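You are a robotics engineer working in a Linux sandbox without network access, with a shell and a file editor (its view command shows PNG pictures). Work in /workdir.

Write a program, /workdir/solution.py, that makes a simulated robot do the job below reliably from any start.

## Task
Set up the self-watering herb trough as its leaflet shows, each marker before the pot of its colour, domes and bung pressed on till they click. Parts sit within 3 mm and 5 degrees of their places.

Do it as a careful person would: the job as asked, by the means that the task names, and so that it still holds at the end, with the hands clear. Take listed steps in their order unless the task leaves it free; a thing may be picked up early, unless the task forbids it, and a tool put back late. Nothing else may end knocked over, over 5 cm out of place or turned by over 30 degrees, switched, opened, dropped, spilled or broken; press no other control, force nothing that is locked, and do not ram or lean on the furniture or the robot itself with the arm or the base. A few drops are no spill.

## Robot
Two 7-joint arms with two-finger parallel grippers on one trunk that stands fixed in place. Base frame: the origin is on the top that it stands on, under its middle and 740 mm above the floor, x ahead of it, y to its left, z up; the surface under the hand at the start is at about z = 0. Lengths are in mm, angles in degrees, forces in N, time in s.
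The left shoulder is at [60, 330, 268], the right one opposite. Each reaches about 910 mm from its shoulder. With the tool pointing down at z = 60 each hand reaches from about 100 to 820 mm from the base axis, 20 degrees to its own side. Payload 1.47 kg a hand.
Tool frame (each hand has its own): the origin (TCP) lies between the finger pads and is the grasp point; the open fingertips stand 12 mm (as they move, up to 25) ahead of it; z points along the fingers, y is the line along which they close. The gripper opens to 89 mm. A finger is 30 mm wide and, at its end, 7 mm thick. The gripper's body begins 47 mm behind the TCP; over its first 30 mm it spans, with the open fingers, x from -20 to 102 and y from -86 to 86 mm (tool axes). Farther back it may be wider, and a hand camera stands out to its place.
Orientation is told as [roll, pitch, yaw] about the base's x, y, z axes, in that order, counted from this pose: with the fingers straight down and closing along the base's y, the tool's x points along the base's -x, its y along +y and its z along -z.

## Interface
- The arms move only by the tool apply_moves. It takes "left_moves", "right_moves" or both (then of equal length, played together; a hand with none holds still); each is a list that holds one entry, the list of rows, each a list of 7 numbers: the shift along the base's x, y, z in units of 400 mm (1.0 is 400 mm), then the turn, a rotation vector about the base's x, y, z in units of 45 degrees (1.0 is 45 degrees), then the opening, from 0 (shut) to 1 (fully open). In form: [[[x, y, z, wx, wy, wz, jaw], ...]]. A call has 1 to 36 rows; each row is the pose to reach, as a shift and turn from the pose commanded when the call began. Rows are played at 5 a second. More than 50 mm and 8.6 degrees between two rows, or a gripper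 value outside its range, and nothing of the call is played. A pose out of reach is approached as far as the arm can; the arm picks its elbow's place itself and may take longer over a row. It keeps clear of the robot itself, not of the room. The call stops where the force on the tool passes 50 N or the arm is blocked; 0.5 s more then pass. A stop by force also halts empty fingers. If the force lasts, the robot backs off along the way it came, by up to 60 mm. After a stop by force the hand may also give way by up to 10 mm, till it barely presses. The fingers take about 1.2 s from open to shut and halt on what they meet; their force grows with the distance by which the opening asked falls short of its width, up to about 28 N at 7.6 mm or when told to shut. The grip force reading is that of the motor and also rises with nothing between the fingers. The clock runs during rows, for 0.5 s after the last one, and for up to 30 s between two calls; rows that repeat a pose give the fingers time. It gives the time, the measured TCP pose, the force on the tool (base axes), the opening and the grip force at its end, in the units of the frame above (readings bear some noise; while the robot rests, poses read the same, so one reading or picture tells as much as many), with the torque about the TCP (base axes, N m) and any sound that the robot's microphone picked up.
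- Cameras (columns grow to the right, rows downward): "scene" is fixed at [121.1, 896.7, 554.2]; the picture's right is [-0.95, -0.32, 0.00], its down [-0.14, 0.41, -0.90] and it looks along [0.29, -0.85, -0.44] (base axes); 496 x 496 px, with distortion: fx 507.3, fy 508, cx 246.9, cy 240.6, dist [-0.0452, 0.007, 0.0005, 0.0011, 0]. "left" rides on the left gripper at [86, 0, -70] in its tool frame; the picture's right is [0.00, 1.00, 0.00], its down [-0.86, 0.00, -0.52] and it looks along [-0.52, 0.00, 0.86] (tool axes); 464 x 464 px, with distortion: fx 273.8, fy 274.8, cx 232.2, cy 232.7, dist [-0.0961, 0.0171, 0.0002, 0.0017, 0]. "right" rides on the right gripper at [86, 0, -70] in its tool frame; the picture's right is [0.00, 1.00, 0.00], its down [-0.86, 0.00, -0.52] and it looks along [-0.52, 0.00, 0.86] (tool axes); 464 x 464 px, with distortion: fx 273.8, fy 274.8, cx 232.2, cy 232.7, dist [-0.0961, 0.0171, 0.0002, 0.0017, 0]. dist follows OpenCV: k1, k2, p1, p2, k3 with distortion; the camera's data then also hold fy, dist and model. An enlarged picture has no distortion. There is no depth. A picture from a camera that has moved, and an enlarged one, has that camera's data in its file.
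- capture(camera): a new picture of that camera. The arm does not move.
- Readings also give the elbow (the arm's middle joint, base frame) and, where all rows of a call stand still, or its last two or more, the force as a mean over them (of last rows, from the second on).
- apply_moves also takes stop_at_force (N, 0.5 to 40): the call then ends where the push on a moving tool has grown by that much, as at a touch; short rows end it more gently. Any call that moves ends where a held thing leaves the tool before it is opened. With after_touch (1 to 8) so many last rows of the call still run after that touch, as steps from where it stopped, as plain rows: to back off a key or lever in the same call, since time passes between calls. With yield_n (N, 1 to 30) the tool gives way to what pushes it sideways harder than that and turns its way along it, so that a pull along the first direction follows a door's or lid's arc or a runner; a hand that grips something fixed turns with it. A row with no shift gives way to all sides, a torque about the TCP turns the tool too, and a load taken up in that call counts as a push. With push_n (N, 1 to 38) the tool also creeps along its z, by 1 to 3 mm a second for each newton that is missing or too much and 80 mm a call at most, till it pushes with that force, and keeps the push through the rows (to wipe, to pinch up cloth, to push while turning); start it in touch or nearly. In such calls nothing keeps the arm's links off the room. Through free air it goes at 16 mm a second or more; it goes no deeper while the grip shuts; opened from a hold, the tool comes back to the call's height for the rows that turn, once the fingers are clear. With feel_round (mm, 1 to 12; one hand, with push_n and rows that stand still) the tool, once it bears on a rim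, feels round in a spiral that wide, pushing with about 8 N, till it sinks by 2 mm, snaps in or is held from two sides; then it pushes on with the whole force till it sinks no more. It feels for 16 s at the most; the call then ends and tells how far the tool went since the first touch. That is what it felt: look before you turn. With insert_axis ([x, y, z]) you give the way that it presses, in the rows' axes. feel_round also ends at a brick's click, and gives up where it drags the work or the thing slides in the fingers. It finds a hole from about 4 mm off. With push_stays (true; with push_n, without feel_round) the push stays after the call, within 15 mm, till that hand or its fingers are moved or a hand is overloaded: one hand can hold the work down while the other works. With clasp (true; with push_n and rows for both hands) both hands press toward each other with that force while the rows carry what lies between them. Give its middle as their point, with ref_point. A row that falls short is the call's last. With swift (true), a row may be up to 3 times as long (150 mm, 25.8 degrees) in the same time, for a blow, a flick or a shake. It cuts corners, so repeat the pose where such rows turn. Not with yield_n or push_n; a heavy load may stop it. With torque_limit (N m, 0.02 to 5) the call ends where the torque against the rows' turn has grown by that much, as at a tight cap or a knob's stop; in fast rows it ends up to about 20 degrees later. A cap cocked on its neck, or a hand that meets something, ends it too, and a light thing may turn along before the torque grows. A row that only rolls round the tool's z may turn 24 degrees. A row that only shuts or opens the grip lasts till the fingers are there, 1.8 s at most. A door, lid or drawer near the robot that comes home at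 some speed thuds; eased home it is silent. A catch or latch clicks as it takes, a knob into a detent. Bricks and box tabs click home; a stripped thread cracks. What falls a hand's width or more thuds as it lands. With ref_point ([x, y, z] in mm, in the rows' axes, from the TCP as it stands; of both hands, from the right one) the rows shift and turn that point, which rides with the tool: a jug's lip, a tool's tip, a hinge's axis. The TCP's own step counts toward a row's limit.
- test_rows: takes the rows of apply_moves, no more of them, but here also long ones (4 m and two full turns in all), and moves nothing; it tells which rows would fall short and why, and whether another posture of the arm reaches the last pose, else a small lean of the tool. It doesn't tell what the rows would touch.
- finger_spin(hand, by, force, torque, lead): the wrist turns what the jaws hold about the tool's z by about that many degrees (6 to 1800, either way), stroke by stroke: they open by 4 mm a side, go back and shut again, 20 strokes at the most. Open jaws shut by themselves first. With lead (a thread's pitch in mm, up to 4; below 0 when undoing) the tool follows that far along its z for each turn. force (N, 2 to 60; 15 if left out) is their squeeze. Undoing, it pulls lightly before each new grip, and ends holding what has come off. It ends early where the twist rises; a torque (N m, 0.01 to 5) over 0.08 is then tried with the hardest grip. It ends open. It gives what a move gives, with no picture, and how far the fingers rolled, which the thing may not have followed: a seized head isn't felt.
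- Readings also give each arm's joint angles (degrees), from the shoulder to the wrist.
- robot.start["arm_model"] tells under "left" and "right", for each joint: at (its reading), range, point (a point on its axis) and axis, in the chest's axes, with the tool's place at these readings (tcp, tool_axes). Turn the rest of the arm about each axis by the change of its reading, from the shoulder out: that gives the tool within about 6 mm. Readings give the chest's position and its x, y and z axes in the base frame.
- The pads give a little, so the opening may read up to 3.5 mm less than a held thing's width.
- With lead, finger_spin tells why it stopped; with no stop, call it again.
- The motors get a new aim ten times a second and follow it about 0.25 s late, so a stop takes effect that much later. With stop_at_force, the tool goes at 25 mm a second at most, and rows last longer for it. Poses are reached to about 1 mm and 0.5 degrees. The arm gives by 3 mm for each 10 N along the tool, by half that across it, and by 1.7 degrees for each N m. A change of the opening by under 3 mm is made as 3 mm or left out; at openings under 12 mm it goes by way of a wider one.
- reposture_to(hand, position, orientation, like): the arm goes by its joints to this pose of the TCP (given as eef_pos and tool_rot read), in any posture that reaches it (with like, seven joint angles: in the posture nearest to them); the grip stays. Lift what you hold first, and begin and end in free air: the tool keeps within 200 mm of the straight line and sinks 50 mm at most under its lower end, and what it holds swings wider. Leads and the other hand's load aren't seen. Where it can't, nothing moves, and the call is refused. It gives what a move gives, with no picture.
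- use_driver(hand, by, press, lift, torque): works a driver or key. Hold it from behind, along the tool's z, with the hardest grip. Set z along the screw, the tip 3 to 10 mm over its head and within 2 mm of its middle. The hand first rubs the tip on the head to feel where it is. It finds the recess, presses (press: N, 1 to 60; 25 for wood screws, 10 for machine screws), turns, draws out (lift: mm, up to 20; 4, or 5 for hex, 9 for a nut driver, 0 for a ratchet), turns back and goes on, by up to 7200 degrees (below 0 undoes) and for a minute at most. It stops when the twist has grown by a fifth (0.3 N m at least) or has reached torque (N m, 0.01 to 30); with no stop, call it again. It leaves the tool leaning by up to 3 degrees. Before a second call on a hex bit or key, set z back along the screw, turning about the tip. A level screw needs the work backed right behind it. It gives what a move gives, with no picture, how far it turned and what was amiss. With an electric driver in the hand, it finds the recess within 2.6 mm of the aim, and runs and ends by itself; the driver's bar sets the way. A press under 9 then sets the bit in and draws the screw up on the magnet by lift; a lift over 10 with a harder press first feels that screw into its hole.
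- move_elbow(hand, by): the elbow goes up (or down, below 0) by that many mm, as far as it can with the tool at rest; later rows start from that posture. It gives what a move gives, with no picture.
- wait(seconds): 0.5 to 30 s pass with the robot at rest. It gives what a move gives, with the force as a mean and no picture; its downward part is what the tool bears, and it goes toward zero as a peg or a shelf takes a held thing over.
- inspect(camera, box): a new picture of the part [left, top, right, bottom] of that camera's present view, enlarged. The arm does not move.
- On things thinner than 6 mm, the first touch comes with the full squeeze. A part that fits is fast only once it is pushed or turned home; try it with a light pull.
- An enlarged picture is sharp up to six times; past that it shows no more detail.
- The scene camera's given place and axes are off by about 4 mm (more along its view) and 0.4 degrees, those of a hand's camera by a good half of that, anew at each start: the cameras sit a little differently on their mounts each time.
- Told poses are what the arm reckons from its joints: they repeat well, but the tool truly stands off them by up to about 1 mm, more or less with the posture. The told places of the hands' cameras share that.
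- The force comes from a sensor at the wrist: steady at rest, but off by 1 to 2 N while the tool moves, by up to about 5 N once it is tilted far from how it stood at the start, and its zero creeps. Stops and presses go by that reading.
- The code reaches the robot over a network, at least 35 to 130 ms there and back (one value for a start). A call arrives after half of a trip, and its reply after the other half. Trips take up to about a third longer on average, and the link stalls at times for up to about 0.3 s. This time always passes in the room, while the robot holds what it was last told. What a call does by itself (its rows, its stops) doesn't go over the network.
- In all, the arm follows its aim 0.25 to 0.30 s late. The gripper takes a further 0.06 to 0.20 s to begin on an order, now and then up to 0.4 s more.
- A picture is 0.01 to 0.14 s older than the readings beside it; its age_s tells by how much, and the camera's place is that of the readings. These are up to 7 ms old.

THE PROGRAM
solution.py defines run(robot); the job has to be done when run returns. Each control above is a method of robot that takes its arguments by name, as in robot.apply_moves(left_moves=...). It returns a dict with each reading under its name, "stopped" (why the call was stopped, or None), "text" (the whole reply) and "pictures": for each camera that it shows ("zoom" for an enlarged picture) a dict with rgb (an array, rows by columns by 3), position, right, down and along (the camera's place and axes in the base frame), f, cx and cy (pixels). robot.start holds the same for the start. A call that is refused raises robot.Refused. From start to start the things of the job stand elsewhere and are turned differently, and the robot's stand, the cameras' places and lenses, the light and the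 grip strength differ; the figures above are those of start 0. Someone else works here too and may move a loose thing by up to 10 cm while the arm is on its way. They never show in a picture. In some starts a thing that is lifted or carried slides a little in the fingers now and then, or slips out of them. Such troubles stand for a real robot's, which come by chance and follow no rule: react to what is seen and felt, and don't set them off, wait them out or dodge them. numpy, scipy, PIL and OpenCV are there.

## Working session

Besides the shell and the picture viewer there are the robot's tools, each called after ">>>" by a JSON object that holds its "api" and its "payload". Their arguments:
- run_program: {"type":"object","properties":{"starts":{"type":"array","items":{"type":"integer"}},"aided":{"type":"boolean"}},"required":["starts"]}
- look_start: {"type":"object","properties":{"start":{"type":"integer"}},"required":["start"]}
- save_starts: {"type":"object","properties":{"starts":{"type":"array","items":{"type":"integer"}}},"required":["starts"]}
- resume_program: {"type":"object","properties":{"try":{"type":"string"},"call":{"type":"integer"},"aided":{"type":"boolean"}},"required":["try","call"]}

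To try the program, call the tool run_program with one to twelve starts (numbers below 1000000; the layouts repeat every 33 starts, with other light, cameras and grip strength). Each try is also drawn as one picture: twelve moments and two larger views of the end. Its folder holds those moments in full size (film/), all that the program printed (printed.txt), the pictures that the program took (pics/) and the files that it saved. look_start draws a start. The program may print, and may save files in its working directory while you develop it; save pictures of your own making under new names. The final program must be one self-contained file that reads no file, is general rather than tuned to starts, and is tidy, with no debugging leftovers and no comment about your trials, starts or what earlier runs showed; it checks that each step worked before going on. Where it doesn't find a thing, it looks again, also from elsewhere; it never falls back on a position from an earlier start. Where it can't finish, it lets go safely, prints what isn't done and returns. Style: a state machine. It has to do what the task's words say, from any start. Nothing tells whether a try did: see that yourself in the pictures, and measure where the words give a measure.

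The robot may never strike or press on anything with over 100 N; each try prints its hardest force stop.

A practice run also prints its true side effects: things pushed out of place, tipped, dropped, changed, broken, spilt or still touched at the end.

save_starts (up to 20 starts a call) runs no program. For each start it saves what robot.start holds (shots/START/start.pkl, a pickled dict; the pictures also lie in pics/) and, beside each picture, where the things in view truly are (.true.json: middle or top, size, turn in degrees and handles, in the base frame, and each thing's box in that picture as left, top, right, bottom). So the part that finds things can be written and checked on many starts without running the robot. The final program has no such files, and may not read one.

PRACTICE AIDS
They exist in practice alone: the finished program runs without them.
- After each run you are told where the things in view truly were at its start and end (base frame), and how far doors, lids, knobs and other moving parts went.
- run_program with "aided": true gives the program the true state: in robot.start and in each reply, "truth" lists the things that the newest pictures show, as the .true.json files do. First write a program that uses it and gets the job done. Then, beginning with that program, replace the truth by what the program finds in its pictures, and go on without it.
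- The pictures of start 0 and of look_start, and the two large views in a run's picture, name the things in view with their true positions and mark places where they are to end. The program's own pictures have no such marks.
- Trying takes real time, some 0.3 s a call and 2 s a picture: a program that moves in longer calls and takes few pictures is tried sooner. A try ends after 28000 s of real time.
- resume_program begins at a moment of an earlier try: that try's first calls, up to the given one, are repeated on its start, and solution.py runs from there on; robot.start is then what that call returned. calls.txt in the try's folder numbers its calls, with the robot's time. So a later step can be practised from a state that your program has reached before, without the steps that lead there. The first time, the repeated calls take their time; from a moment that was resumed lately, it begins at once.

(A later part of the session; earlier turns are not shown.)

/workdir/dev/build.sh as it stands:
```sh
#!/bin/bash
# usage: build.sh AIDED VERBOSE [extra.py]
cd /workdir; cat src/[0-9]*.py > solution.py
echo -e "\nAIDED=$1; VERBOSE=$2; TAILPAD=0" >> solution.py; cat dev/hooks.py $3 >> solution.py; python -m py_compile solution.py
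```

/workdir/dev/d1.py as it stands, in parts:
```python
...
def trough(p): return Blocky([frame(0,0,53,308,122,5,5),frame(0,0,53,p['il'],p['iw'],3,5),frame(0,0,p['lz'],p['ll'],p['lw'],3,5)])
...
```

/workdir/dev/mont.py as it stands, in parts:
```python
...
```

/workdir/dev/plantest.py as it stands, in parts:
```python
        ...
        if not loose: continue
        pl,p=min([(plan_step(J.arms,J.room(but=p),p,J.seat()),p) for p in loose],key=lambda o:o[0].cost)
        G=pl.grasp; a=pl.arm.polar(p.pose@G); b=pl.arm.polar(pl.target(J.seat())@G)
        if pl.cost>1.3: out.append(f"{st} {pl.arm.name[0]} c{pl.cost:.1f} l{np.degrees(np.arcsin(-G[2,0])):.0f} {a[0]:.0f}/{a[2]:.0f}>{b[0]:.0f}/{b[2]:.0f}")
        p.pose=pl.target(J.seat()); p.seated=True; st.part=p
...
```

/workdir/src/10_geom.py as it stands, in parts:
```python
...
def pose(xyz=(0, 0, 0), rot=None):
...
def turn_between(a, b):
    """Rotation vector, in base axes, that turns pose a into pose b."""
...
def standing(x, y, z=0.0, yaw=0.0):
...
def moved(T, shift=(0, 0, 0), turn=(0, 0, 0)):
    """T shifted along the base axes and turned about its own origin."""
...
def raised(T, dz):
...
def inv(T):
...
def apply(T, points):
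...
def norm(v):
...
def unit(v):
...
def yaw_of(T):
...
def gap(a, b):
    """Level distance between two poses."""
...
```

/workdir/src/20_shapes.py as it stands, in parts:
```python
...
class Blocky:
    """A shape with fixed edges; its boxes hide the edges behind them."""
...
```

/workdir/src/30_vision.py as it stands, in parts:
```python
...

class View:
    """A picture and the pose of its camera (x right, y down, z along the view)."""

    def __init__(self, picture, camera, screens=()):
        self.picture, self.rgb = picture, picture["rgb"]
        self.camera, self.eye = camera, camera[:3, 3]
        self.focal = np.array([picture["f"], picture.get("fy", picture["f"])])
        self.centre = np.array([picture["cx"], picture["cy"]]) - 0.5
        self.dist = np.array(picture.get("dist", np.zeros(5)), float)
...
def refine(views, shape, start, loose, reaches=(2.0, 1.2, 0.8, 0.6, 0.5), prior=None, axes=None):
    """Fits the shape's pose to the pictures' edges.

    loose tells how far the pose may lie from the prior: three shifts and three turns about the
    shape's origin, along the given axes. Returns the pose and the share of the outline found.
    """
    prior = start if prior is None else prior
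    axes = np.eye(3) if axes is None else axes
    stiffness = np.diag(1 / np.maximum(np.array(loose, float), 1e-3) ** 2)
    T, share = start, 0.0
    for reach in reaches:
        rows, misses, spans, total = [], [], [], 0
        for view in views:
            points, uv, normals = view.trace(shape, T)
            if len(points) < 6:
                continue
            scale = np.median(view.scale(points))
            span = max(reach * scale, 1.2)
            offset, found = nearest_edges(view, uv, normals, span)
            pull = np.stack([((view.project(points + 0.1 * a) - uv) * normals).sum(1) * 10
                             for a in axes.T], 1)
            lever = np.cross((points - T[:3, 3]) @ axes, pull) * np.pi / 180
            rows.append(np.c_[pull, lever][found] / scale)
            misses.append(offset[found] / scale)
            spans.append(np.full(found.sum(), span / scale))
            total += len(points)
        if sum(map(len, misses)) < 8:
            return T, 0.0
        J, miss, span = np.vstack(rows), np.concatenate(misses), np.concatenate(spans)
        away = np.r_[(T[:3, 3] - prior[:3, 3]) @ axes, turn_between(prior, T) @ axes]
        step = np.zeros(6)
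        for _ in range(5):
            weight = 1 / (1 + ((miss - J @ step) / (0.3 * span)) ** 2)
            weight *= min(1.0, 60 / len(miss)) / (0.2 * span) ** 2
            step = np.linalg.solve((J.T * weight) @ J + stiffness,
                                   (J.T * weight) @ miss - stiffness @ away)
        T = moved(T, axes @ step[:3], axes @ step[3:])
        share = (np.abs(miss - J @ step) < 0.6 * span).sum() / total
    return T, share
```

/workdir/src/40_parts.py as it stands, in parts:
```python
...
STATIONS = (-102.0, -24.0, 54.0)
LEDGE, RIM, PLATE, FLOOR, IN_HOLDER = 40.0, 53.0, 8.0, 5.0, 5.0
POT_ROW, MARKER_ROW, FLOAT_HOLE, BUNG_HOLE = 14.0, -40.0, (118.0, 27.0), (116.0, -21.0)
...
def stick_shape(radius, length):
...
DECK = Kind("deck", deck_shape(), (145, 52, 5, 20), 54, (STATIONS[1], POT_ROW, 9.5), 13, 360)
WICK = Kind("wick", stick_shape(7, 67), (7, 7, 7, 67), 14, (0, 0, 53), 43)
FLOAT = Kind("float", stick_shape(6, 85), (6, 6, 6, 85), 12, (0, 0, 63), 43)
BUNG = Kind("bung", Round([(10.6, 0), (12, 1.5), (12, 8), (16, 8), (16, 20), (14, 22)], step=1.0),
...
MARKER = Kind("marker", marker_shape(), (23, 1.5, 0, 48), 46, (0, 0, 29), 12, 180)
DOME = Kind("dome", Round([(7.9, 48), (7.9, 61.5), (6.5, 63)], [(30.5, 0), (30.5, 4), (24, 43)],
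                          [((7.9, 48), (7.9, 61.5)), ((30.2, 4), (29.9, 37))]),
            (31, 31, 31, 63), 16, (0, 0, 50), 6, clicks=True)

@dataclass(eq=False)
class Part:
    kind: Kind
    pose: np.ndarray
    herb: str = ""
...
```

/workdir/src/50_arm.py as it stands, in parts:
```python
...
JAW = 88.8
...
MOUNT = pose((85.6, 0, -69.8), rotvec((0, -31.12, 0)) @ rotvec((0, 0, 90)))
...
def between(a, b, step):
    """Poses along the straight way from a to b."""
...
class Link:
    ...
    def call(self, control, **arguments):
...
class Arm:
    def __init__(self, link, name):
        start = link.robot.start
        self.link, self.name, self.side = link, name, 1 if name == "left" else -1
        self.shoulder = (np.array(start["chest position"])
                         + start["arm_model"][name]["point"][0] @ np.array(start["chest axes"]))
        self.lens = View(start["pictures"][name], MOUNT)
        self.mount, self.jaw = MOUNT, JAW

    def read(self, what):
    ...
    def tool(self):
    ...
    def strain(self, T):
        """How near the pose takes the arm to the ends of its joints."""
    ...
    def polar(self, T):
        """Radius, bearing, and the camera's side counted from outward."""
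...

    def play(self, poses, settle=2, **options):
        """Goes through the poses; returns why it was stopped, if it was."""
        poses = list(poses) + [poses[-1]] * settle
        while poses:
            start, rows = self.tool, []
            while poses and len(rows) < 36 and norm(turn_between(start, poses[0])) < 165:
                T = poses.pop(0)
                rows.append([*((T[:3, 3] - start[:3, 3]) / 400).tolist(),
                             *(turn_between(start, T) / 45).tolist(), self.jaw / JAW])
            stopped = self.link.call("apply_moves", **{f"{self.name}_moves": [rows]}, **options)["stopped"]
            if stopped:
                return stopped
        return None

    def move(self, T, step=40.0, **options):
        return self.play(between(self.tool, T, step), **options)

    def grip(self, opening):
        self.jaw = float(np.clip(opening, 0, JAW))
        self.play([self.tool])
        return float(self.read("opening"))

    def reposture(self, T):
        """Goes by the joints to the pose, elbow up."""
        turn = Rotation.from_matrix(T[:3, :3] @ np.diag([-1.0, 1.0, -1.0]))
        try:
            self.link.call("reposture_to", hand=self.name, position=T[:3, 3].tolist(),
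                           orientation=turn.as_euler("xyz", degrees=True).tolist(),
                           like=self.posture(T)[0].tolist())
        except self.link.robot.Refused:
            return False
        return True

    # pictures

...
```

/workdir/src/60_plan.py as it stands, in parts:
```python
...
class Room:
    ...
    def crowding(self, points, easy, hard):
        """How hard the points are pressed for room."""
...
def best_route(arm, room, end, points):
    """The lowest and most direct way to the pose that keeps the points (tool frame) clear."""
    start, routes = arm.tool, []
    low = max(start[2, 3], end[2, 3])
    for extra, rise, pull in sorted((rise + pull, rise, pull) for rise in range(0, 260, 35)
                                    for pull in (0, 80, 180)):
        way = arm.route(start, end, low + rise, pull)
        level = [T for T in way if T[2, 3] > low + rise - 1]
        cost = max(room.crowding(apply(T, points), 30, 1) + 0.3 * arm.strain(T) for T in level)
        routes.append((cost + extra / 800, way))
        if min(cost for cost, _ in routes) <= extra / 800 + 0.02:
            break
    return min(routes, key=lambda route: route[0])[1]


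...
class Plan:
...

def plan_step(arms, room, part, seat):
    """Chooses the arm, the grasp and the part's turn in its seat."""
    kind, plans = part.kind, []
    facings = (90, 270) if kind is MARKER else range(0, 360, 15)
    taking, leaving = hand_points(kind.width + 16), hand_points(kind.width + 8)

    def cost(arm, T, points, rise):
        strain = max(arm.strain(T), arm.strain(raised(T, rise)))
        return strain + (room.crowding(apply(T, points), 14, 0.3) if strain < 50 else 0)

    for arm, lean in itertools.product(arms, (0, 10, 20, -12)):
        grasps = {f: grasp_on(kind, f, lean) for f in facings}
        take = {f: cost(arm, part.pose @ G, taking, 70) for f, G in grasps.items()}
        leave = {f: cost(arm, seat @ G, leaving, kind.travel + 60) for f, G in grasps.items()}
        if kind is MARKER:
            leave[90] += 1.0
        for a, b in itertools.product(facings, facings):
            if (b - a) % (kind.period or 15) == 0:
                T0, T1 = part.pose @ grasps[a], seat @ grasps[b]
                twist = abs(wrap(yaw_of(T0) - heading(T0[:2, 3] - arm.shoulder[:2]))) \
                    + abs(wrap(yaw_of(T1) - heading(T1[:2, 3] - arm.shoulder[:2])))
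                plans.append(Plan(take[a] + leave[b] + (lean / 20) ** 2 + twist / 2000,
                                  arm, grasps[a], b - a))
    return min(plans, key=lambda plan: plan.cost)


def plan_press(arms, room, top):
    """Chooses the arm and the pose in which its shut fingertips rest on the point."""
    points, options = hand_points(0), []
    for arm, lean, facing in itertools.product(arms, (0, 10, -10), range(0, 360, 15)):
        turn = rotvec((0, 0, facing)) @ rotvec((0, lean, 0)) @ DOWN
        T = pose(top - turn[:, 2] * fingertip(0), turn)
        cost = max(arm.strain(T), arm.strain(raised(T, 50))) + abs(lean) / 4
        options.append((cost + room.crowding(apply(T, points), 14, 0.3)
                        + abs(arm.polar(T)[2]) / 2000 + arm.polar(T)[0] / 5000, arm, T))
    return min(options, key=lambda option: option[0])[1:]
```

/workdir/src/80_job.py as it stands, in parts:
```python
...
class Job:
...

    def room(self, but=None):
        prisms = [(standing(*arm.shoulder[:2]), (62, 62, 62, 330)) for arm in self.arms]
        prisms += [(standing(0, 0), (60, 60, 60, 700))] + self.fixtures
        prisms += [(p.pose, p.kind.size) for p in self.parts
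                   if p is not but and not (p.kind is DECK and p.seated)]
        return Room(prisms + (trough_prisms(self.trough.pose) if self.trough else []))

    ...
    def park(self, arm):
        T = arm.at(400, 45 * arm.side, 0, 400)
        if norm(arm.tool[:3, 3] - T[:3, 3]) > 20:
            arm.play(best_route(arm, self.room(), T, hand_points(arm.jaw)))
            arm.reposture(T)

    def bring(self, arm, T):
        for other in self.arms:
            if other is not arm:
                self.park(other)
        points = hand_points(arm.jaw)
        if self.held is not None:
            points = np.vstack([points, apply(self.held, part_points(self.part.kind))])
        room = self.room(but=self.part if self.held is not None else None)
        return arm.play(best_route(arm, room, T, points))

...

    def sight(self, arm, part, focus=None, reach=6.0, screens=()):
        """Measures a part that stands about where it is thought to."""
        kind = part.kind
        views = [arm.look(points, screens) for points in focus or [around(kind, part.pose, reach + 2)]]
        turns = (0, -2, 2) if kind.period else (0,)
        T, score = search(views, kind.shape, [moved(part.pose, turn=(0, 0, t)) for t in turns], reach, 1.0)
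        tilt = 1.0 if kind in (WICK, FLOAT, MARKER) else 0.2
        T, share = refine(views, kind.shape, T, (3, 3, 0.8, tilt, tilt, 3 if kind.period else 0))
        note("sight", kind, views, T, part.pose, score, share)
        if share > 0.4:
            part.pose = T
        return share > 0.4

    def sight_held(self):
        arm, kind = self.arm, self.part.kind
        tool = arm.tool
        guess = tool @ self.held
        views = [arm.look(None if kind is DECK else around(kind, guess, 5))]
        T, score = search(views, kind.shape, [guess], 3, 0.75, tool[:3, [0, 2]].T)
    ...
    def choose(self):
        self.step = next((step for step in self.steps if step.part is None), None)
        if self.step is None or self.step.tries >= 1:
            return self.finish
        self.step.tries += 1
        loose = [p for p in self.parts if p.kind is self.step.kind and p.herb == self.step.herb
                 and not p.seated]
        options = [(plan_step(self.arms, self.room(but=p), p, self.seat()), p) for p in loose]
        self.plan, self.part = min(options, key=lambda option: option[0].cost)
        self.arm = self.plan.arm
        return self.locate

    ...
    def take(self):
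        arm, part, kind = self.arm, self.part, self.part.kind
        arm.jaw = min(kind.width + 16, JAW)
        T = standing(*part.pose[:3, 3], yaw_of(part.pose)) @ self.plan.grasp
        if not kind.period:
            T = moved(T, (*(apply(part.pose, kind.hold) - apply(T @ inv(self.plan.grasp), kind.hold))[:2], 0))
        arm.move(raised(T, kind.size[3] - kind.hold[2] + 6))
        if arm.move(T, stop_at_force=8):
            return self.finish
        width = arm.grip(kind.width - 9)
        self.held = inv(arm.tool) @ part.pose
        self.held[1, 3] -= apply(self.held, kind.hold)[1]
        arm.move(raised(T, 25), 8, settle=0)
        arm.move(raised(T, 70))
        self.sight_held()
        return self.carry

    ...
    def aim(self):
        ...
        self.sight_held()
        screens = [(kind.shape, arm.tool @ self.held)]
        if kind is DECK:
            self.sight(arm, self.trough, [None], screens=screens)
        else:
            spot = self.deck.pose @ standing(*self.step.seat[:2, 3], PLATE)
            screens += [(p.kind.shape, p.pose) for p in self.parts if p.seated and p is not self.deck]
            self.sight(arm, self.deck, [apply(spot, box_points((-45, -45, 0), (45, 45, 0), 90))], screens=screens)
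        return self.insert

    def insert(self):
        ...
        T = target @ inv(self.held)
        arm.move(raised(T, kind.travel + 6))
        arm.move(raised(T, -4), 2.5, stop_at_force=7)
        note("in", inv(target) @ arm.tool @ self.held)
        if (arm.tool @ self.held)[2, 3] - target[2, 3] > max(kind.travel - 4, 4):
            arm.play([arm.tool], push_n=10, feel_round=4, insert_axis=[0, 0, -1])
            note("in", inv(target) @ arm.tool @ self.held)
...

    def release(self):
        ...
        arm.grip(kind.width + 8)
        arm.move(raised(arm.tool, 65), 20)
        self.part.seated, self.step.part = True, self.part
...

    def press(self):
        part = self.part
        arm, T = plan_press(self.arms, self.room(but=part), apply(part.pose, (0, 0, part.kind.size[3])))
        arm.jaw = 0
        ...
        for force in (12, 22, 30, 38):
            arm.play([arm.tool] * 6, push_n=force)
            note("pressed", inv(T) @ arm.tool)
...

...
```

```bash
cd /workdir; cat > /tmp/a.py <<'E'
import sys; sys.path.insert(0,'/workdir/dev')
from dv import *
M=pickle.load(open(sys.argv[1]+'/moves.pkl','rb'))
for h in ('left','right'):
    c=np.zeros(6); last=None
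    for n,s,aim,got,o,r,F,Mo,q in M:
        if n!=h: continue
        e=np.r_[got[:3,3]-aim[:3,3],turn_between(aim,got)]
        jump=last is not None and norm(s[:3,3]-last[:3,3]); last=got
        if norm(e[:3])>2.5 or r: c[:]=0; print(h,'reset'); continue
        c+=e; print(h,round(norm(aim[:3,3]-s[:3,3])),c,'jump',round(float(jump),1))
E
python /tmp/a.py runs/011_start0 | head -60; grep -n "== float" -A22 runs/011_start0/printed.txt | cut -c1-250; cd runs/011_start0; python ../../dev/mont.py /tmp/m.png 4 464 ov_00[0-4].jpg ov_008.jpg ov_02[0-4].jpg
```

```text
left 0 [ 0.3 -0.2 -0.1 -0.  -0.  -0.2] jump 0.0
left 30 [ 0.48 -0.34  0.   -0.07  0.07 -0.2 ] jump 0.1
left 329 [ 0.81 -0.13  0.2  -0.07 -0.13  0.1 ] jump 0.0
left 294 [ 0.85 -0.52  0.1   0.22 -0.25 -0.3 ] jump 0.0
left 562 [ 0.34 -0.05  0.3   0.29 -0.46 -0.3 ] jump 0.0
left 616 [ 0.84  0.05  0.09  0.44 -0.29 -0.3 ] jump 0.6
left 154 [ 0.66  0.26 -0.2   0.44 -0.29 -0.27] jump 0.0
left 16 [ 1.19  0.08  0.11  0.44 -0.29 -0.23] jump 0.0
left 0 [ 1.19  0.08  0.21  0.54 -0.32 -0.23] jump 0.0
left 25 [ 0.81  0.59  0.41  0.64 -0.34 -0.2 ] jump 0.0
left 45 [ 0.53  0.31 -0.28  0.59 -0.12 -0.27] jump 0.0
left 144 [ 0.82  0.61  0.32  0.28 -0.42 -0.29] jump 0.0
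left 51 [ 0.56  0.26  0.42  0.39 -0.13 -0.33] jump 0.0
left reset
left 0 [0.1 0.1 0.  0.  0.  0. ] jump 0.0
left 65 [ 0.    0.1  -0.4  -0.03 -0.1  -0.  ] jump 0.0
left 623 [-0.41  0.17  0.1  -0.17 -0.24 -0.2 ] jump 0.0
right 0 [ 0.    0.1   0.1  -0.07  0.07  0.2 ] jump 0.0
right 30 [-0.19  0.37  0.1  -0.07  0.35  0.1 ] jump 0.1
right 329 [ 0.28 -0.02  0.5   0.13  0.25 -0.1 ] jump 0.0
right 295 [-0.16  0.29 -0.3   0.18  0.04 -0.1 ] jump 0.0
right 561 [-0.53 -0.15 -0.1   0.39  0.25 -0.1 ] jump 0.0
right reset
right reset
right reset
right 0 [0. 0. 0. 0. 0. 0.] jump 0.0
right reset
right reset
right 209 [ 0.79 -0.27  0.1  -0.06  0.02  0.08] jump 0.0
right 48 [-0.09 -1.06 -0.18  0.18 -0.   -0.09] jump 0.0
right 53 [ 0.23 -0.46  0.43  0.   -0.14 -0.26] jump 0.0
right 0 [ 0.23 -0.46  0.43 -0.05 -0.22 -0.26] jump 0.0
right 65 [ 0.03 -0.66 -0.07 -0.05 -0.22 -0.26] jump 0.0
right reset
right reset
right reset
right 0 [ 0.   0.  -0.1  0.   0.   0. ] jump 0.0
right reset
right reset
right reset
right 251 [-0.28 -0.5   0.85 -0.08  0.13  0.19] jump 0.0
right 54 [-0.05 -0.9   0.3  -0.05 -0.16 -0.12] jump 0.0
right 0 [-0.05 -0.9   0.3  -0.05 -0.16 -0.12] jump 0.0
right 65 [ 0.25 -0.7   0.1  -0.05 -0.16 -0.12] jump 0.0
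right reset
right reset
right reset
right 0 [0. 0. 0. 0. 0. 0.] jump 0.0
right reset
right reset
right 322 [-0.39 -0.59  0.02  0.24  0.37 -0.1 ] jump 0.0
right 49 [-0.08 -0.81  0.23  0.09  0.07  0.25] jump 0.0
right 53 [-0.97 -0.32  0.14 -0.06 -0.23  0.1 ] jump 0.0
right 0 [-0.97 -0.42  0.14  0.34 -0.02  0.1 ] jump 0.0
right 65 [-0.77 -0.72  0.04  0.34 -0.02  0.1 ] jump 0.0
right 279 [-0.77 -0.32 -0.12  0.02 -0.    0.  ] jump 0.0
right 38 [-0.76 -0.79  0.   -0.11 -0.06  0.4 ] jump 0.0
right 28 [-0.25 -0.77  0.23  0.15  0.05  0.2 ] jump 0.0
right 0 [-0.15 -0.77  0.23  0.15  0.05  0.2 ] jump 0.0
right 25 [ 0.06 -0.54 -0.05  0.12 -0.04 -0.01] jump 0.0
113:== float t=151.3 right cost 0.01 lean -0 polar [505.  74.  -6.] [387.  38.   6.] q [ -9.  -8.  52. 108.   6.  77. -13.]
114-     r 155.4 n11  err [ 0.    0.4  -0.16] [-0.32  0.02 -0.1 ] F [-0.2  0.7 -0.1] M [-0.1  -0.03  0.  ] op 28.0 0.0
115-   sight float #20 at [199.97 154.44   3.91] d [-2.03 -0.56 -1.09] [-0.75  0.38 -0.  ] sc 0.63 sh 0.87
116-  -> take
117-     r 156.8 n1  err [ 0.01 -0.47  0.12] [-0.13 -0.06  0.4 ] F [0.4 0.4 0. ] M [-0.04  0.06  0.  ] op 28.0 0.0
118-     r 158.8 n1 {'stop_at_force': 8} err [0.51 0.03 0.22] [ 0.26  0.11 -0.2 ] F [0.1 0.3 0.3] M [-0.04  0.01  0.  ] op 28.0 0.1
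119-     r 160.6 n1  err [0.1 0.  0. ] [0. 0. 0.] F [0.  0.3 0.2] M [-0.04 -0.01  0.  ] op 12.0 19.7
120-     r 162.0 n4  err [ 0.21  0.23 -0.28] [-0.04 -0.09 -0.2 ] F [ 0.3  0.3 -0.1] M [-0.04  0.04  0.  ] op 12.0 19.5
121-     r 163.4 n2  err [-0.49  0.13  0.22] [-0.02  0.22  0.4 ] F [-0.1  0.3  0.1] M [-0.03 -0.02 -0.01] op 12.0 19.8
122-   held float #21 at [198.89 154.22  72.49] d [-0.25  0.29 -1.43] [ 1.54 -0.2  -0.01] sc 0.72 sh 0.82
123-  -> carry
124-     r 166.6 n10  err [ 0.3  -0.05  0.02] [ 0.04 -0.22  0.05] F [-0.1  0.2 -0.1] M [-0.03 -0.03 -0.01] op 12.0 20.1
125-  -> aim
126-   held float #22 at [364.98 -92.39 101.19] d [-0.22 -0.14 -0.61] [ 0.13 -0.26  0.  ] sc 0.81 sh 0.83
127-   sight deck #23 at [339.65  26.32  38.54] d [ 0.47  0.22 -0.22] [-0.1   0.07 -0.12] sc 0.89 sh 0.99
128-  -> insert
129-     r 168.2 n2  err [-0.53  0.04 -0.22] [ 0.07 -0.05 -0.33] F [-0.1  0.6  0.2] M [-0.09 -0.03  0.  ] op 12.0 19.9
130-     r 170.1 n22 {'stop_at_force': 7} err [-0.73  0.44 43.88] [-0.14  0.02 -0.23] F [ 0.1  0.5 -0.1] M [-0.07  0.    0.  ] op 12.0 19.6 stopped in row 7 (right hand): the force on the tool changed by as much as was asked; the commanded pose now l
131-   in [ 0.12 -0.92 39.89] [ 0.01 -0.14 -0.23]
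132-     r 189.5 n1 {'push_n': 10, 'feel_round': 4, 'insert_axis': [0, 0, -1]} err [  1.6  -0.4 -40.1] [-0.34  0.36 -0.3 ] F [-2.6 -2.8  9. ] M [-0.16  0.18 -0.02] op 12.0 19.6 the right tool went since the first touch: [0.2, -0.5, -1.3]
133-   in [ 0.61  0.42 -0.18] [-0.24 -0.57 -0.53]
134-  -> release
135-     r 191.3 n1  err [-0.1  0.   0. ] [-0.07  0.07  0.1 ] F [0.  0.1 0. ] M [-0.01 -0.01  0.  ] op 20.0 0.2
```

View /tmp/m.png

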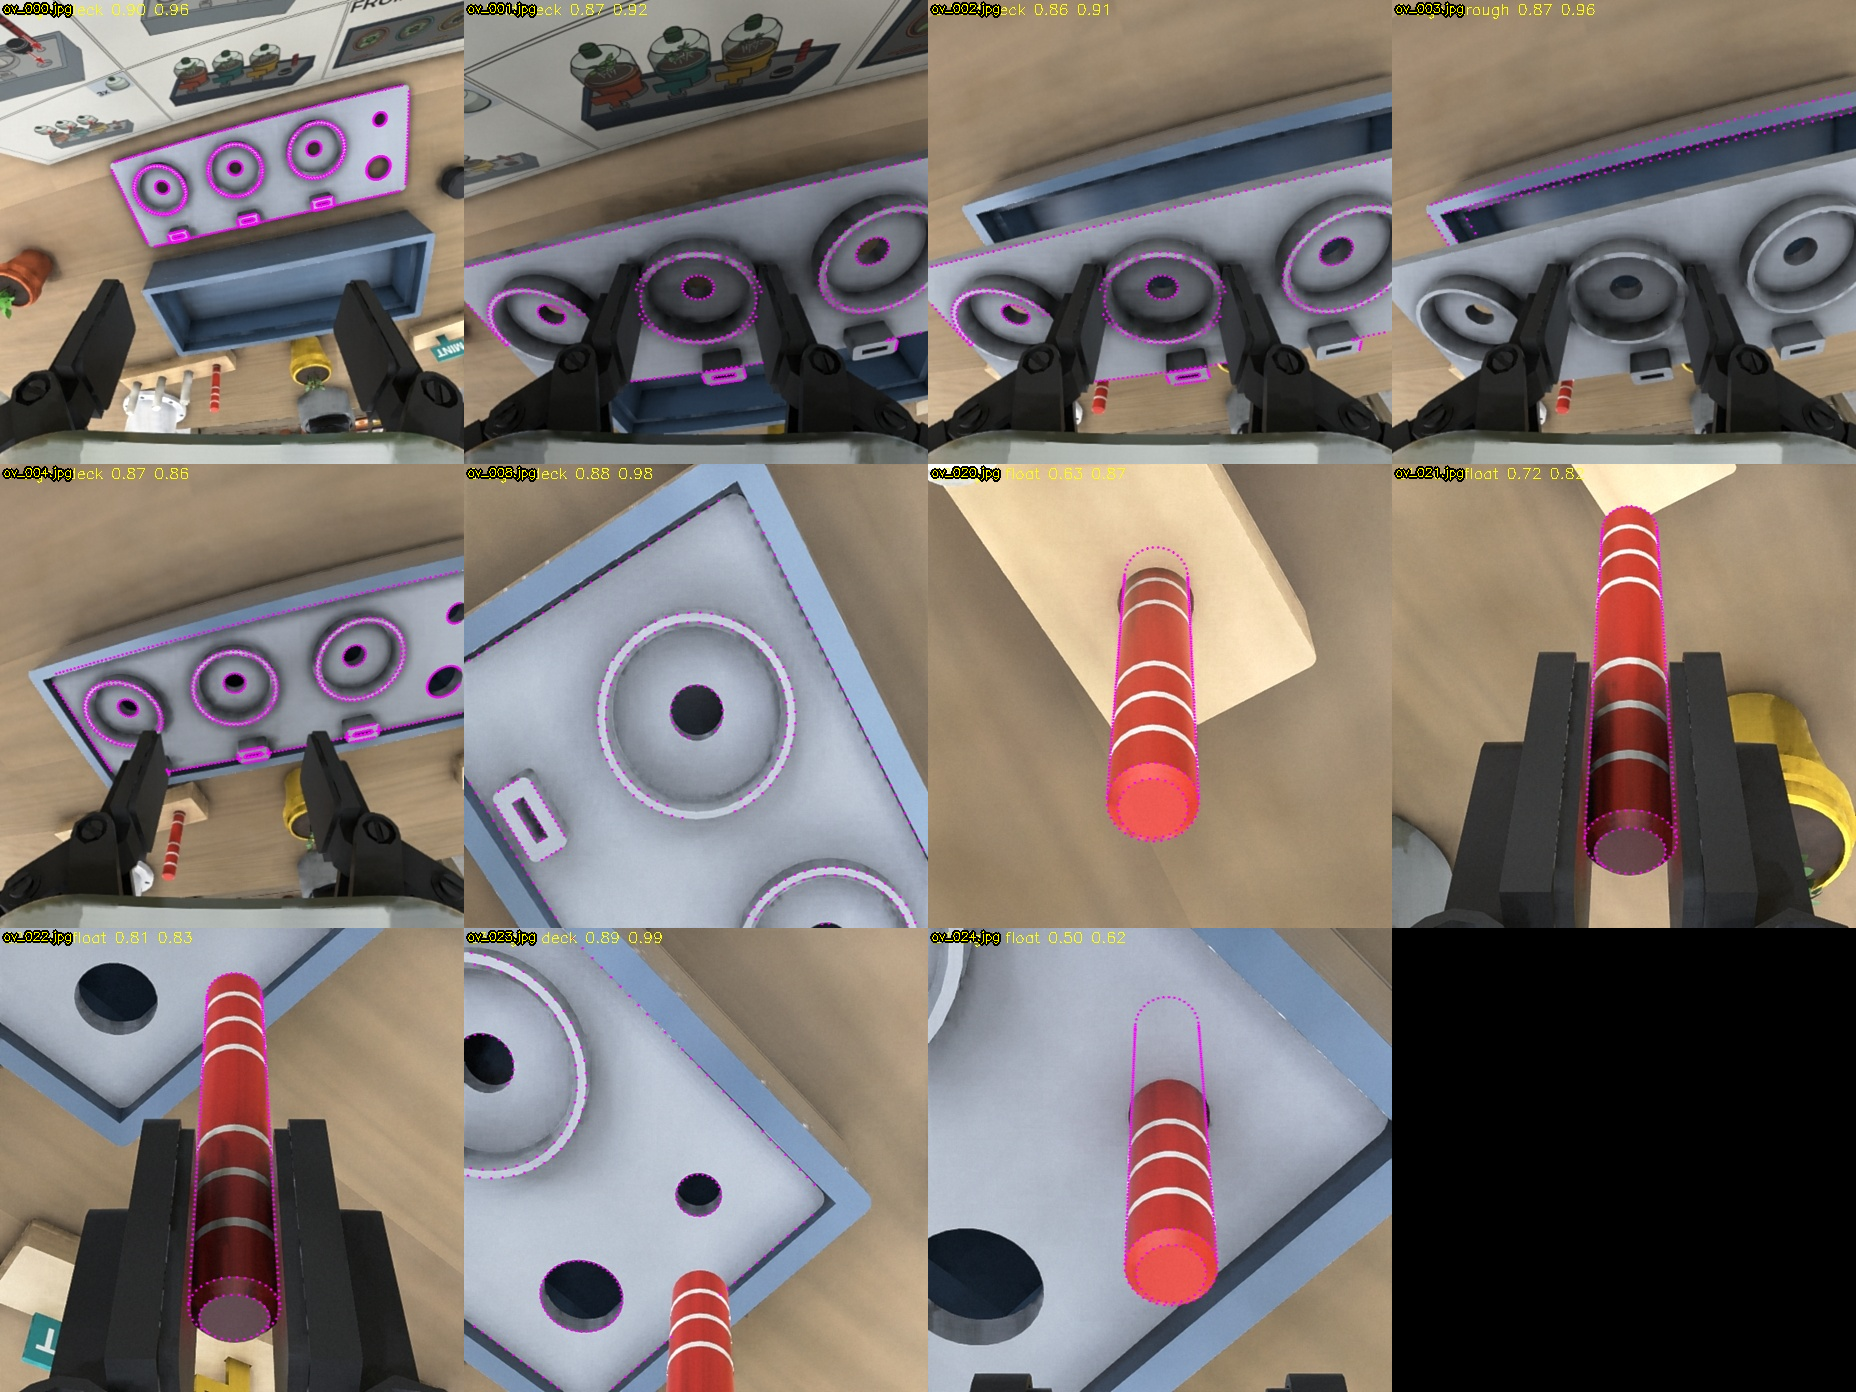

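```bash
cd /workdir; python - <<'E'
def sub(p,a,b):
    s=open(p).read(); assert a in s,(p,a); open(p,'w').write(s.replace(a,b,1))
p='src/50_arm.py'
s=open(p).read(); i=s.index('    def play('); j=s.index('    def move(')
s=s[:i]+'''    def play(self, poses, settle=2, **options):
        """Goes through the poses; returns why it didn't get to the last one, or None."""
        poses = list(poses) + [poses[-1]] * settle
        while poses:
            start, rows = self.asked, []
            while poses and len(rows) < 36 and norm(turn_between(start, poses[0])) < 165:
                T = poses.pop(0)
                rows.append([*((T[:3, 3] - start[:3, 3]) / 400).tolist(),
                             *(turn_between(start, T) / 45).tolist(), self.jaw / JAW])
            reply = self.link.call("apply_moves", **{f"{self.name}_moves": [rows]}, **options)
            miss, twist = self.tool[:3, 3] - T[:3, 3], turn_between(T, self.tool)
            self.asked = moved(T, 0.25 * miss, 0.25 * twist)
            if reply["stopped"] or norm(miss) > 2 or norm(twist) > 1.5:
                self.asked = self.tool
            if reply["stopped"] or norm(miss) > 8 or norm(twist) > 5:
                return reply["stopped"] or "fell short"
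        return None

'''+s[j:]
open(p,'w').write(s)
sub(p,"        self.mount, self.jaw = MOUNT, JAW\n","        self.mount, self.jaw, self.asked = MOUNT, JAW, self.tool\n")
sub(p,"between(self.tool, T, step)","between(self.asked, T, step)")
sub(p,"self.play([self.tool])","self.play([self.asked])")
sub(p,"""            return False
        return True
""","""            return False
        self.asked = moved(T, *((self.tool[:3, 3] - T[:3, 3]) / 4, turn_between(T, self.tool) / 4))
        return True
""")
sub('src/40_parts.py',"40.0, 53.0, 8.0, 5.0, 5.0","40.0, 53.0, 8.0, 8.0, 5.0")
sub('src/40_parts.py',"(0, 0, 53), 43","(0, 0, 52), 40")
sub('src/40_parts.py',"(0, 0, 63), 43","(0, 0, 63), 40")
sub('src/40_parts.py',"stick_shape(7, 67)","stick_shape(6.95, 67)")
sub('src/40_parts.py',"stick_shape(6, 85)","stick_shape(5.95, 85)")
p='src/30_vision.py'
sub(p,"np.diag(1 / np.maximum(np.array(loose, float), 1e-3) ** 2)","np.diag(1 / np.maximum([*loose, SWELL], 1e-3) ** 2)")
sub(p,"""            lever = np.cross((points - T[:3, 3]) @ axes, pull) * np.pi / 180
            rows.append(np.c_[pull, lever][found] / scale)
""","""            lever = np.cross((points - T[:3, 3]) @ axes, pull) * np.pi / 180
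            outward = unit(apply(inv(T), points) * (1, 1, 0)) @ T[:3, :3].T @ axes
            rows.append(np.c_[pull, lever, (outward * pull).sum(1)][found] / scale)
""")
sub(p,"turn_between(prior, T) @ axes]","turn_between(prior, T) @ axes, 0]")
sub(p,"step = np.zeros(6)","step = np.zeros(7)")
sub(p,"axes @ step[3:])","axes @ step[3:6])")
sub(p,"class View:","SWELL = 0.1     # blur and glare make a thing look wider or narrower by about this much\n\n\nclass View:")
p='src/60_plan.py'
sub(p,"    start, routes = arm.tool, []","    start, routes = arm.asked, []")
sub(p,"def plan_step(arms, room, part, seat):","def plan_step(rooms, part, seat):")
sub(p,"room.crowding(apply(T, points), 14, 0.3) if strain < 50 else 0)","rooms[arm].crowding(apply(T, points), 14, 0.3) if strain < 50 else 0)")
sub(p,"        strain = max(arm.strain(T), arm.strain(raised(T, rise)))\n","        radius, _, swing = arm.polar(T)\n        strain = max(arm.strain(T), arm.strain(raised(T, rise))) + radius / 1500 + abs(swing) / 2000\n")
sub(p,"itertools.product(arms, (0, 10, 20, -12))","itertools.product(rooms, (0, 10, 20, -12))")
s=open(p).read(); i=s.index('                T0, T1 ='); j=s.index('    return min(plans')
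open(p,'w').write(s[:i]+"                plans.append(Plan(take[a] + leave[b] + (lean / 20) ** 2, arm, grasps[a], b - a))\n"+s[j:])
sub(p,"def plan_press(arms, room, top):","def plan_press(rooms, top):")
sub(p,"itertools.product(arms, (0, 10, -10)","itertools.product(rooms, (0, 10, -10)")
sub(p,"cost + room.crowding","cost + rooms[arm].crowding")
p='src/80_job.py'
sub(p,"""    def room(self, but=None):
        prisms = [(standing(*arm.shoulder[:2]), (62, 62, 62, 330)) for arm in self.arms]
""","""    def rooms(self, but=None):
        return {arm: self.room(arm, but) for arm in self.arms}

    def room(self, arm, but=None):
        prisms = [(standing(*a.shoulder[:2]), (62, 62, 62, 330) if a is arm else (150, 150, 150, 700))
                  for a in self.arms]
""")
sub(p,"best_route(arm, self.room(), T","best_route(arm, self.room(arm), T")
sub(p,"self.room(but=self.part if","self.room(arm, but=self.part if")
sub(p,"plan_step(self.arms, self.room(but=p), p,","plan_step(self.rooms(but=p), p,")
sub(p,"plan_press(self.arms, self.room(but=part),","plan_press(self.rooms(but=part),")
sub(p,"""    def sight(self, arm, part, focus=None, reach=6.0, screens=()):
        \"\"\"Measures a part that stands about where it is thought to.\"\"\"
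        kind = part.kind
""","""    def screens(self, part):
        \"\"\"What may hide some of the part.\"\"\"
        others = [p for p in [self.trough, *self.parts] if p not in (part, self.part) and gap(p.pose, part.pose) < 220]
        screens = [(p.kind.shape, p.pose) for p in others if p.kind is not DOME]
        if self.held is not None:
            screens.append((self.part.kind.shape, self.arm.tool @ self.held))
        if part.kind in (WICK, FLOAT, MARKER) and not part.seated:
            screens.append((HOLDER, part.pose))
        return screens

    def sight(self, arm, part, focus=None, reach=6.0):
        \"\"\"Measures a part that stands about where it is thought to.\"\"\"
        kind, screens = part.kind, self.screens(part)
""")
sub(p,"(3, 3, 0.8, tilt, tilt, 3 if kind.period else 0))","(3, 3, 0.8, tilt, tilt, 3 if kind.period else 0), prior=moved(T, (0,0,0)))")
sub(p,", prior=moved(T, (0,0,0)))",")")
sub(p,"""        if share > 0.4:
            part.pose = T
        return share > 0.4
""","""        if share > 0.4:
            part.pose = T
            if part is self.deck:
                self.trough.pose = T @ inv(self.steps[0].seat)
                for step in self.steps[1:]:
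                    if step.part:
                        step.part.pose = T @ step.seat
        return share > 0.4
""")
sub(p,"""        T = standing(*part.pose[:3, 3], yaw_of(part.pose)) @ self.plan.grasp
        if not kind.period:
            T = moved(T, (*(apply(part.pose, kind.hold) - apply(T @ inv(self.plan.grasp), kind.hold))[:2], 0))
""","""        part.pose = standing(*apply(part.pose, kind.hold), yaw_of(part.pose)) @ inv(pose(kind.hold))
        T = part.pose @ self.plan.grasp
""")
sub(p,"""        screens = [(kind.shape, arm.tool @ self.held)]
        if kind is DECK:
            self.sight(arm, self.trough, [None], screens=screens)
""","""        if kind is DECK:
            self.sight(arm, self.trough, [None])
""")
sub(p,"""            screens += [(p.kind.shape, p.pose) for p in self.parts if p.seated and p is not self.deck]
""","")
sub(p,", 90))], screens=screens)",", 90))])")
sub(p,"arm.move(raised(T, -4), 2.5, stop_at_force=7)","arm.move(raised(T, -4), 2.5, stop_at_force=11)")
sub(p,"arm.play([arm.tool], push_n=10","arm.play([arm.asked], push_n=10")
sub(p,"arm.play([arm.tool] * 6, push_n","arm.play([arm.asked] * 6, push_n")
sub(p,"arm.move(raised(arm.tool, 65), 20)","arm.move(raised(arm.asked, 65), 20)")
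sub('src/40_parts.py',"\n\n@dataclass(eq=False)\nclass Part","HOLDER = Blocky([np.zeros((0, 6))], [((-26, -26, -5), (26, 26, 17.5))])\n\n\n@dataclass(eq=False)\nclass Part")
sub('dev/plantest.py',"plan_step(J.arms,J.room(but=p),p","plan_step(J.rooms(but=p),p")
sub('dev/plantest.py',"pl.cost>1.3","pl.cost>3")
E
dev/build.sh 1 0; (python dev/plantest.py $(seq 0 16) & python dev/plantest.py $(seq 17 32); wait) | awk 'NF>3'
```

```text
18 8 7 basil marker r c104.7 l20 144/-69>663/103
20 0 8 basil marker r c102.8 l-0 271/26>477/100
5 0 7 mint marker r c3.3 l10 162/-24>312/-76
6 0 8 bung r c3.4 l20 263/-3>174/62 | thyme marker r c102.7 l10 210/38>192/9
7 0 8 basil marker r c104.2 l-0 187/27>450/104
24 0 8 mint marker r c209.7 l20 142/-86>229/-33
25 0 8 bung r c3.3 l20 149/1>253/110
28 0 9 bung r c3.0 l20 133/9>302/120
12 0 9 basil marker l c3.1 l10 629/68>156/63
15 0 11 basil marker r c103.5 l10 171/-31>579/110
16 0 10 mint marker r c5.8 l-12 159/96>178/161
```

>>> {"api": "run_program", "payload": {"starts": [0], "aided": true}}

```text
start 0: the program ran to its end; ended at 600 s after 318 calls; force stops 0; side effects: none; picture: runs/012_start0/film.png
truly, at the start (base frame, mm): stoneware trough middle [341.0, 26.0, 27.0], turned -91.0 degrees; trough deck middle [480.0, 25.0, 10.0], turned -90.0 degrees; wick stick middle [181.0, 304.0, 39.0], turned -82.0 degrees; basil seedling pot middle [440.0, 335.0, 38.0], turned 117.0 degrees; basil marker middle [202.0, -347.0, 29.0], turned -78.0 degrees; wick stick middle [188.0, 254.0, 39.0], turned -82.0 degrees; mint seedling pot middle [567.0, 421.0, 38.0], turned -94.0 degrees; mint marker middle [170.0, -190.0, 29.0], turned -78.0 degrees; wick stick middle [195.0, 205.0, 39.0], turned -82.0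 degrees; thyme seedling pot middle [193.0, 14.0, 38.0], turned 31.0 degrees; thyme marker middle [186.0, -268.0, 29.0], turned -78.0 degrees; level float middle [202.0, 155.0, 48.0], turned -82.0 degrees; seedling dome middle [339.0, -506.0, 32.0], turned -49.0 degrees; seedling dome middle [289.0, -384.0, 32.0], turned 27.0 degrees; seedling dome middle [568.0, -304.0, 32.0], turned -156.0 degrees; filler bung middle [425.0, -175.0, 11.0], turned -22.0 degrees
truly, at the end (base frame, mm): stoneware trough middle [341.0, 26.0, 27.0], turned -91.0 degrees; trough deck middle [341.0, 27.0, 50.0], turned -91.0 degrees; basil seedling pot middle [358.0, 128.0, 86.0], turned 89.0 degrees; basil marker middle [301.0, 130.0, 72.0], turned 89.0 degrees; mint seedling pot middle [355.0, 51.0, 86.0], turned -166.0 degrees; mint marker middle [300.0, 52.0, 72.0], turned 89.0 degrees; thyme seedling pot middle [354.0, -27.0, 86.0], turned 14.0 degrees; thyme marker middle [236.0, -36.0, 2.0], turned 106.0 degrees; level float middle [366.0, -92.0, 51.0], turned -89.0 degrees; seedling dome middle [355.0, 51.0, 128.0], turned 45.0 degrees; seedling dome middle [358.0, 128.0, 128.0], turned 105.0 degrees; seedling dome middle [354.0, -27.0, 128.0], turned -122.0 degrees; filler bung middle [318.0, -89.0, 51.0], turned 0.0 degrees
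'push_n': 38} err [ 1.72 -2.15  0.5 ] [-0.14 -0.39 -0.05] F [-6.2  4.1 37.5] M [ 0.17  0.24 -0.02] op 0.0 22.5
   pressed [ 5.93  0.17 -1.25] [ 0.4  0.9 -0.2]
     l 542.4 n2  err [ -4.53   4.48 -21.05] [0.35 0.64 0.2 ] F [-0.2 -0.2  0.3] M [ 0.03 -0.02 -0.01] op 0.0 19.6
== dome t=542.4 right cost 0.62 lean -0 polar [509.   3.   6.] [422.  46.  -2.] q [-43. -13.  -2. 103.  -0.  91.   0.]
   sight dome #70 at [ 567.79 -302.57   -1.17] d [-0.21  1.43 -1.17] [-0.    0.21 -0.  ] sc 0.62 sh 0.84
     r 557.7 n1 {'stop_at_force': 8} err [ 0.02 -0.13 -0.13] [-0.02  0.1   0.2 ] F [-0.4  0.2  0.3] M [-0.03 -0.07  0.  ] op 32.0 0.0
   held dome #71 at [ 567.77 -302.89   69.62] d [0.06 0.1  0.09] [ 0.05  0.2  -0.  ] sc 0.68 sh 0.83
   held dome #72 at [352.53 -27.14 155.42] d [0.03 0.04 0.1 ] [ 0.04  0.02 -0.  ] sc 0.61 sh 0.84
   sight deck #73 at [339.22  27.89  38.86] d [-0.46  0.2  -0.28] [ 0.06  0.19 -0.01] sc 0.68 sh 0.93
     r 570.0 n7 {'stop_at_force': 11} err [1.22 1.24 6.88] [-0.08  0.03 -0.11] F [ 0.3 -0.1  1.4] M [0.01 0.04 0.  ] op 16.0 19.8 stopped in row 8 (right hand): the force on the tool changed by as much as was asked; the commanded pose now lies on the row's line, as far along as the tool got
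   in [-1.58  0.42  2.88] [ 0.02 -0.08 -0.11]
   sight dome #74 at [352.61 -26.61  95.34] d [-0.04 -0.14  1.7 ] [-0.2  -0.07  0.  ] sc 0.56 sh 0.78
     r 578.0 n9 {'stop_at_force': 4} err [0.37 0.4  6.44] [ 0.07  0.07 -0.2 ] F [0.  0.1 1.1] M [-0.04  0.03  0.  ] op 0.0 22.6 stopped in row 9 (right hand): the force on the tool changed by as much as was asked; the commanded pose now lies on the row's line, as far along as the tool got
     r 580.2 n6 {'push_n': 12} err [ 0.7  0.1 -0.4] [ 0.07 -0.21 -0.  ] F [-1.9 -1.3 11.7] M [-0.04  0.1   0.  ] op 0.0 21.9
   pressed [ 1.11  0.4  -1.04] [-0.   0.2  0.2]
     r 582.4 n6 {'push_n': 22} err [ 1.62  1.38 -0.8 ] [ 0.12 -0.37 -0.1 ] F [-3.8 -3.  22.7] M [-0.14  0.15  0.01] op 0.0 22.0 heard: snap
   pressed [ 2.8   0.26 -0.54] [-0.1  0.4  0.3]
     r 584.6 n6 {'push_n': 30} err [1.3 1.1 0.4] [ 0.14 -0.14  0.1 ] F [-5.  -3.5 30.5] M [-0.24  0.22  0.01] op 0.0 21.6
   pressed [ 4.5   0.4  -0.94] [-0.1  0.6  0.2]
     r 586.8 n6 {'push_n': 38} err [1.78 1.62 0.3 ] [ 0.18 -0.32  0.07] F [-6.5 -4.4 37.7] M [-0.25  0.19  0.01] op 0.0 21.5
   pressed [ 5.63  0.4  -0.94] [-0.2  0.8  0.2]
     r 588.2 n2  err [ -4.43  -3.4  -20.56] [-0.36  0.63  0.5 ] F [-0.1  0.7  0.4] M [-0.1  -0.03  0.  ] op 0.0 23.1
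real 696 done []
```

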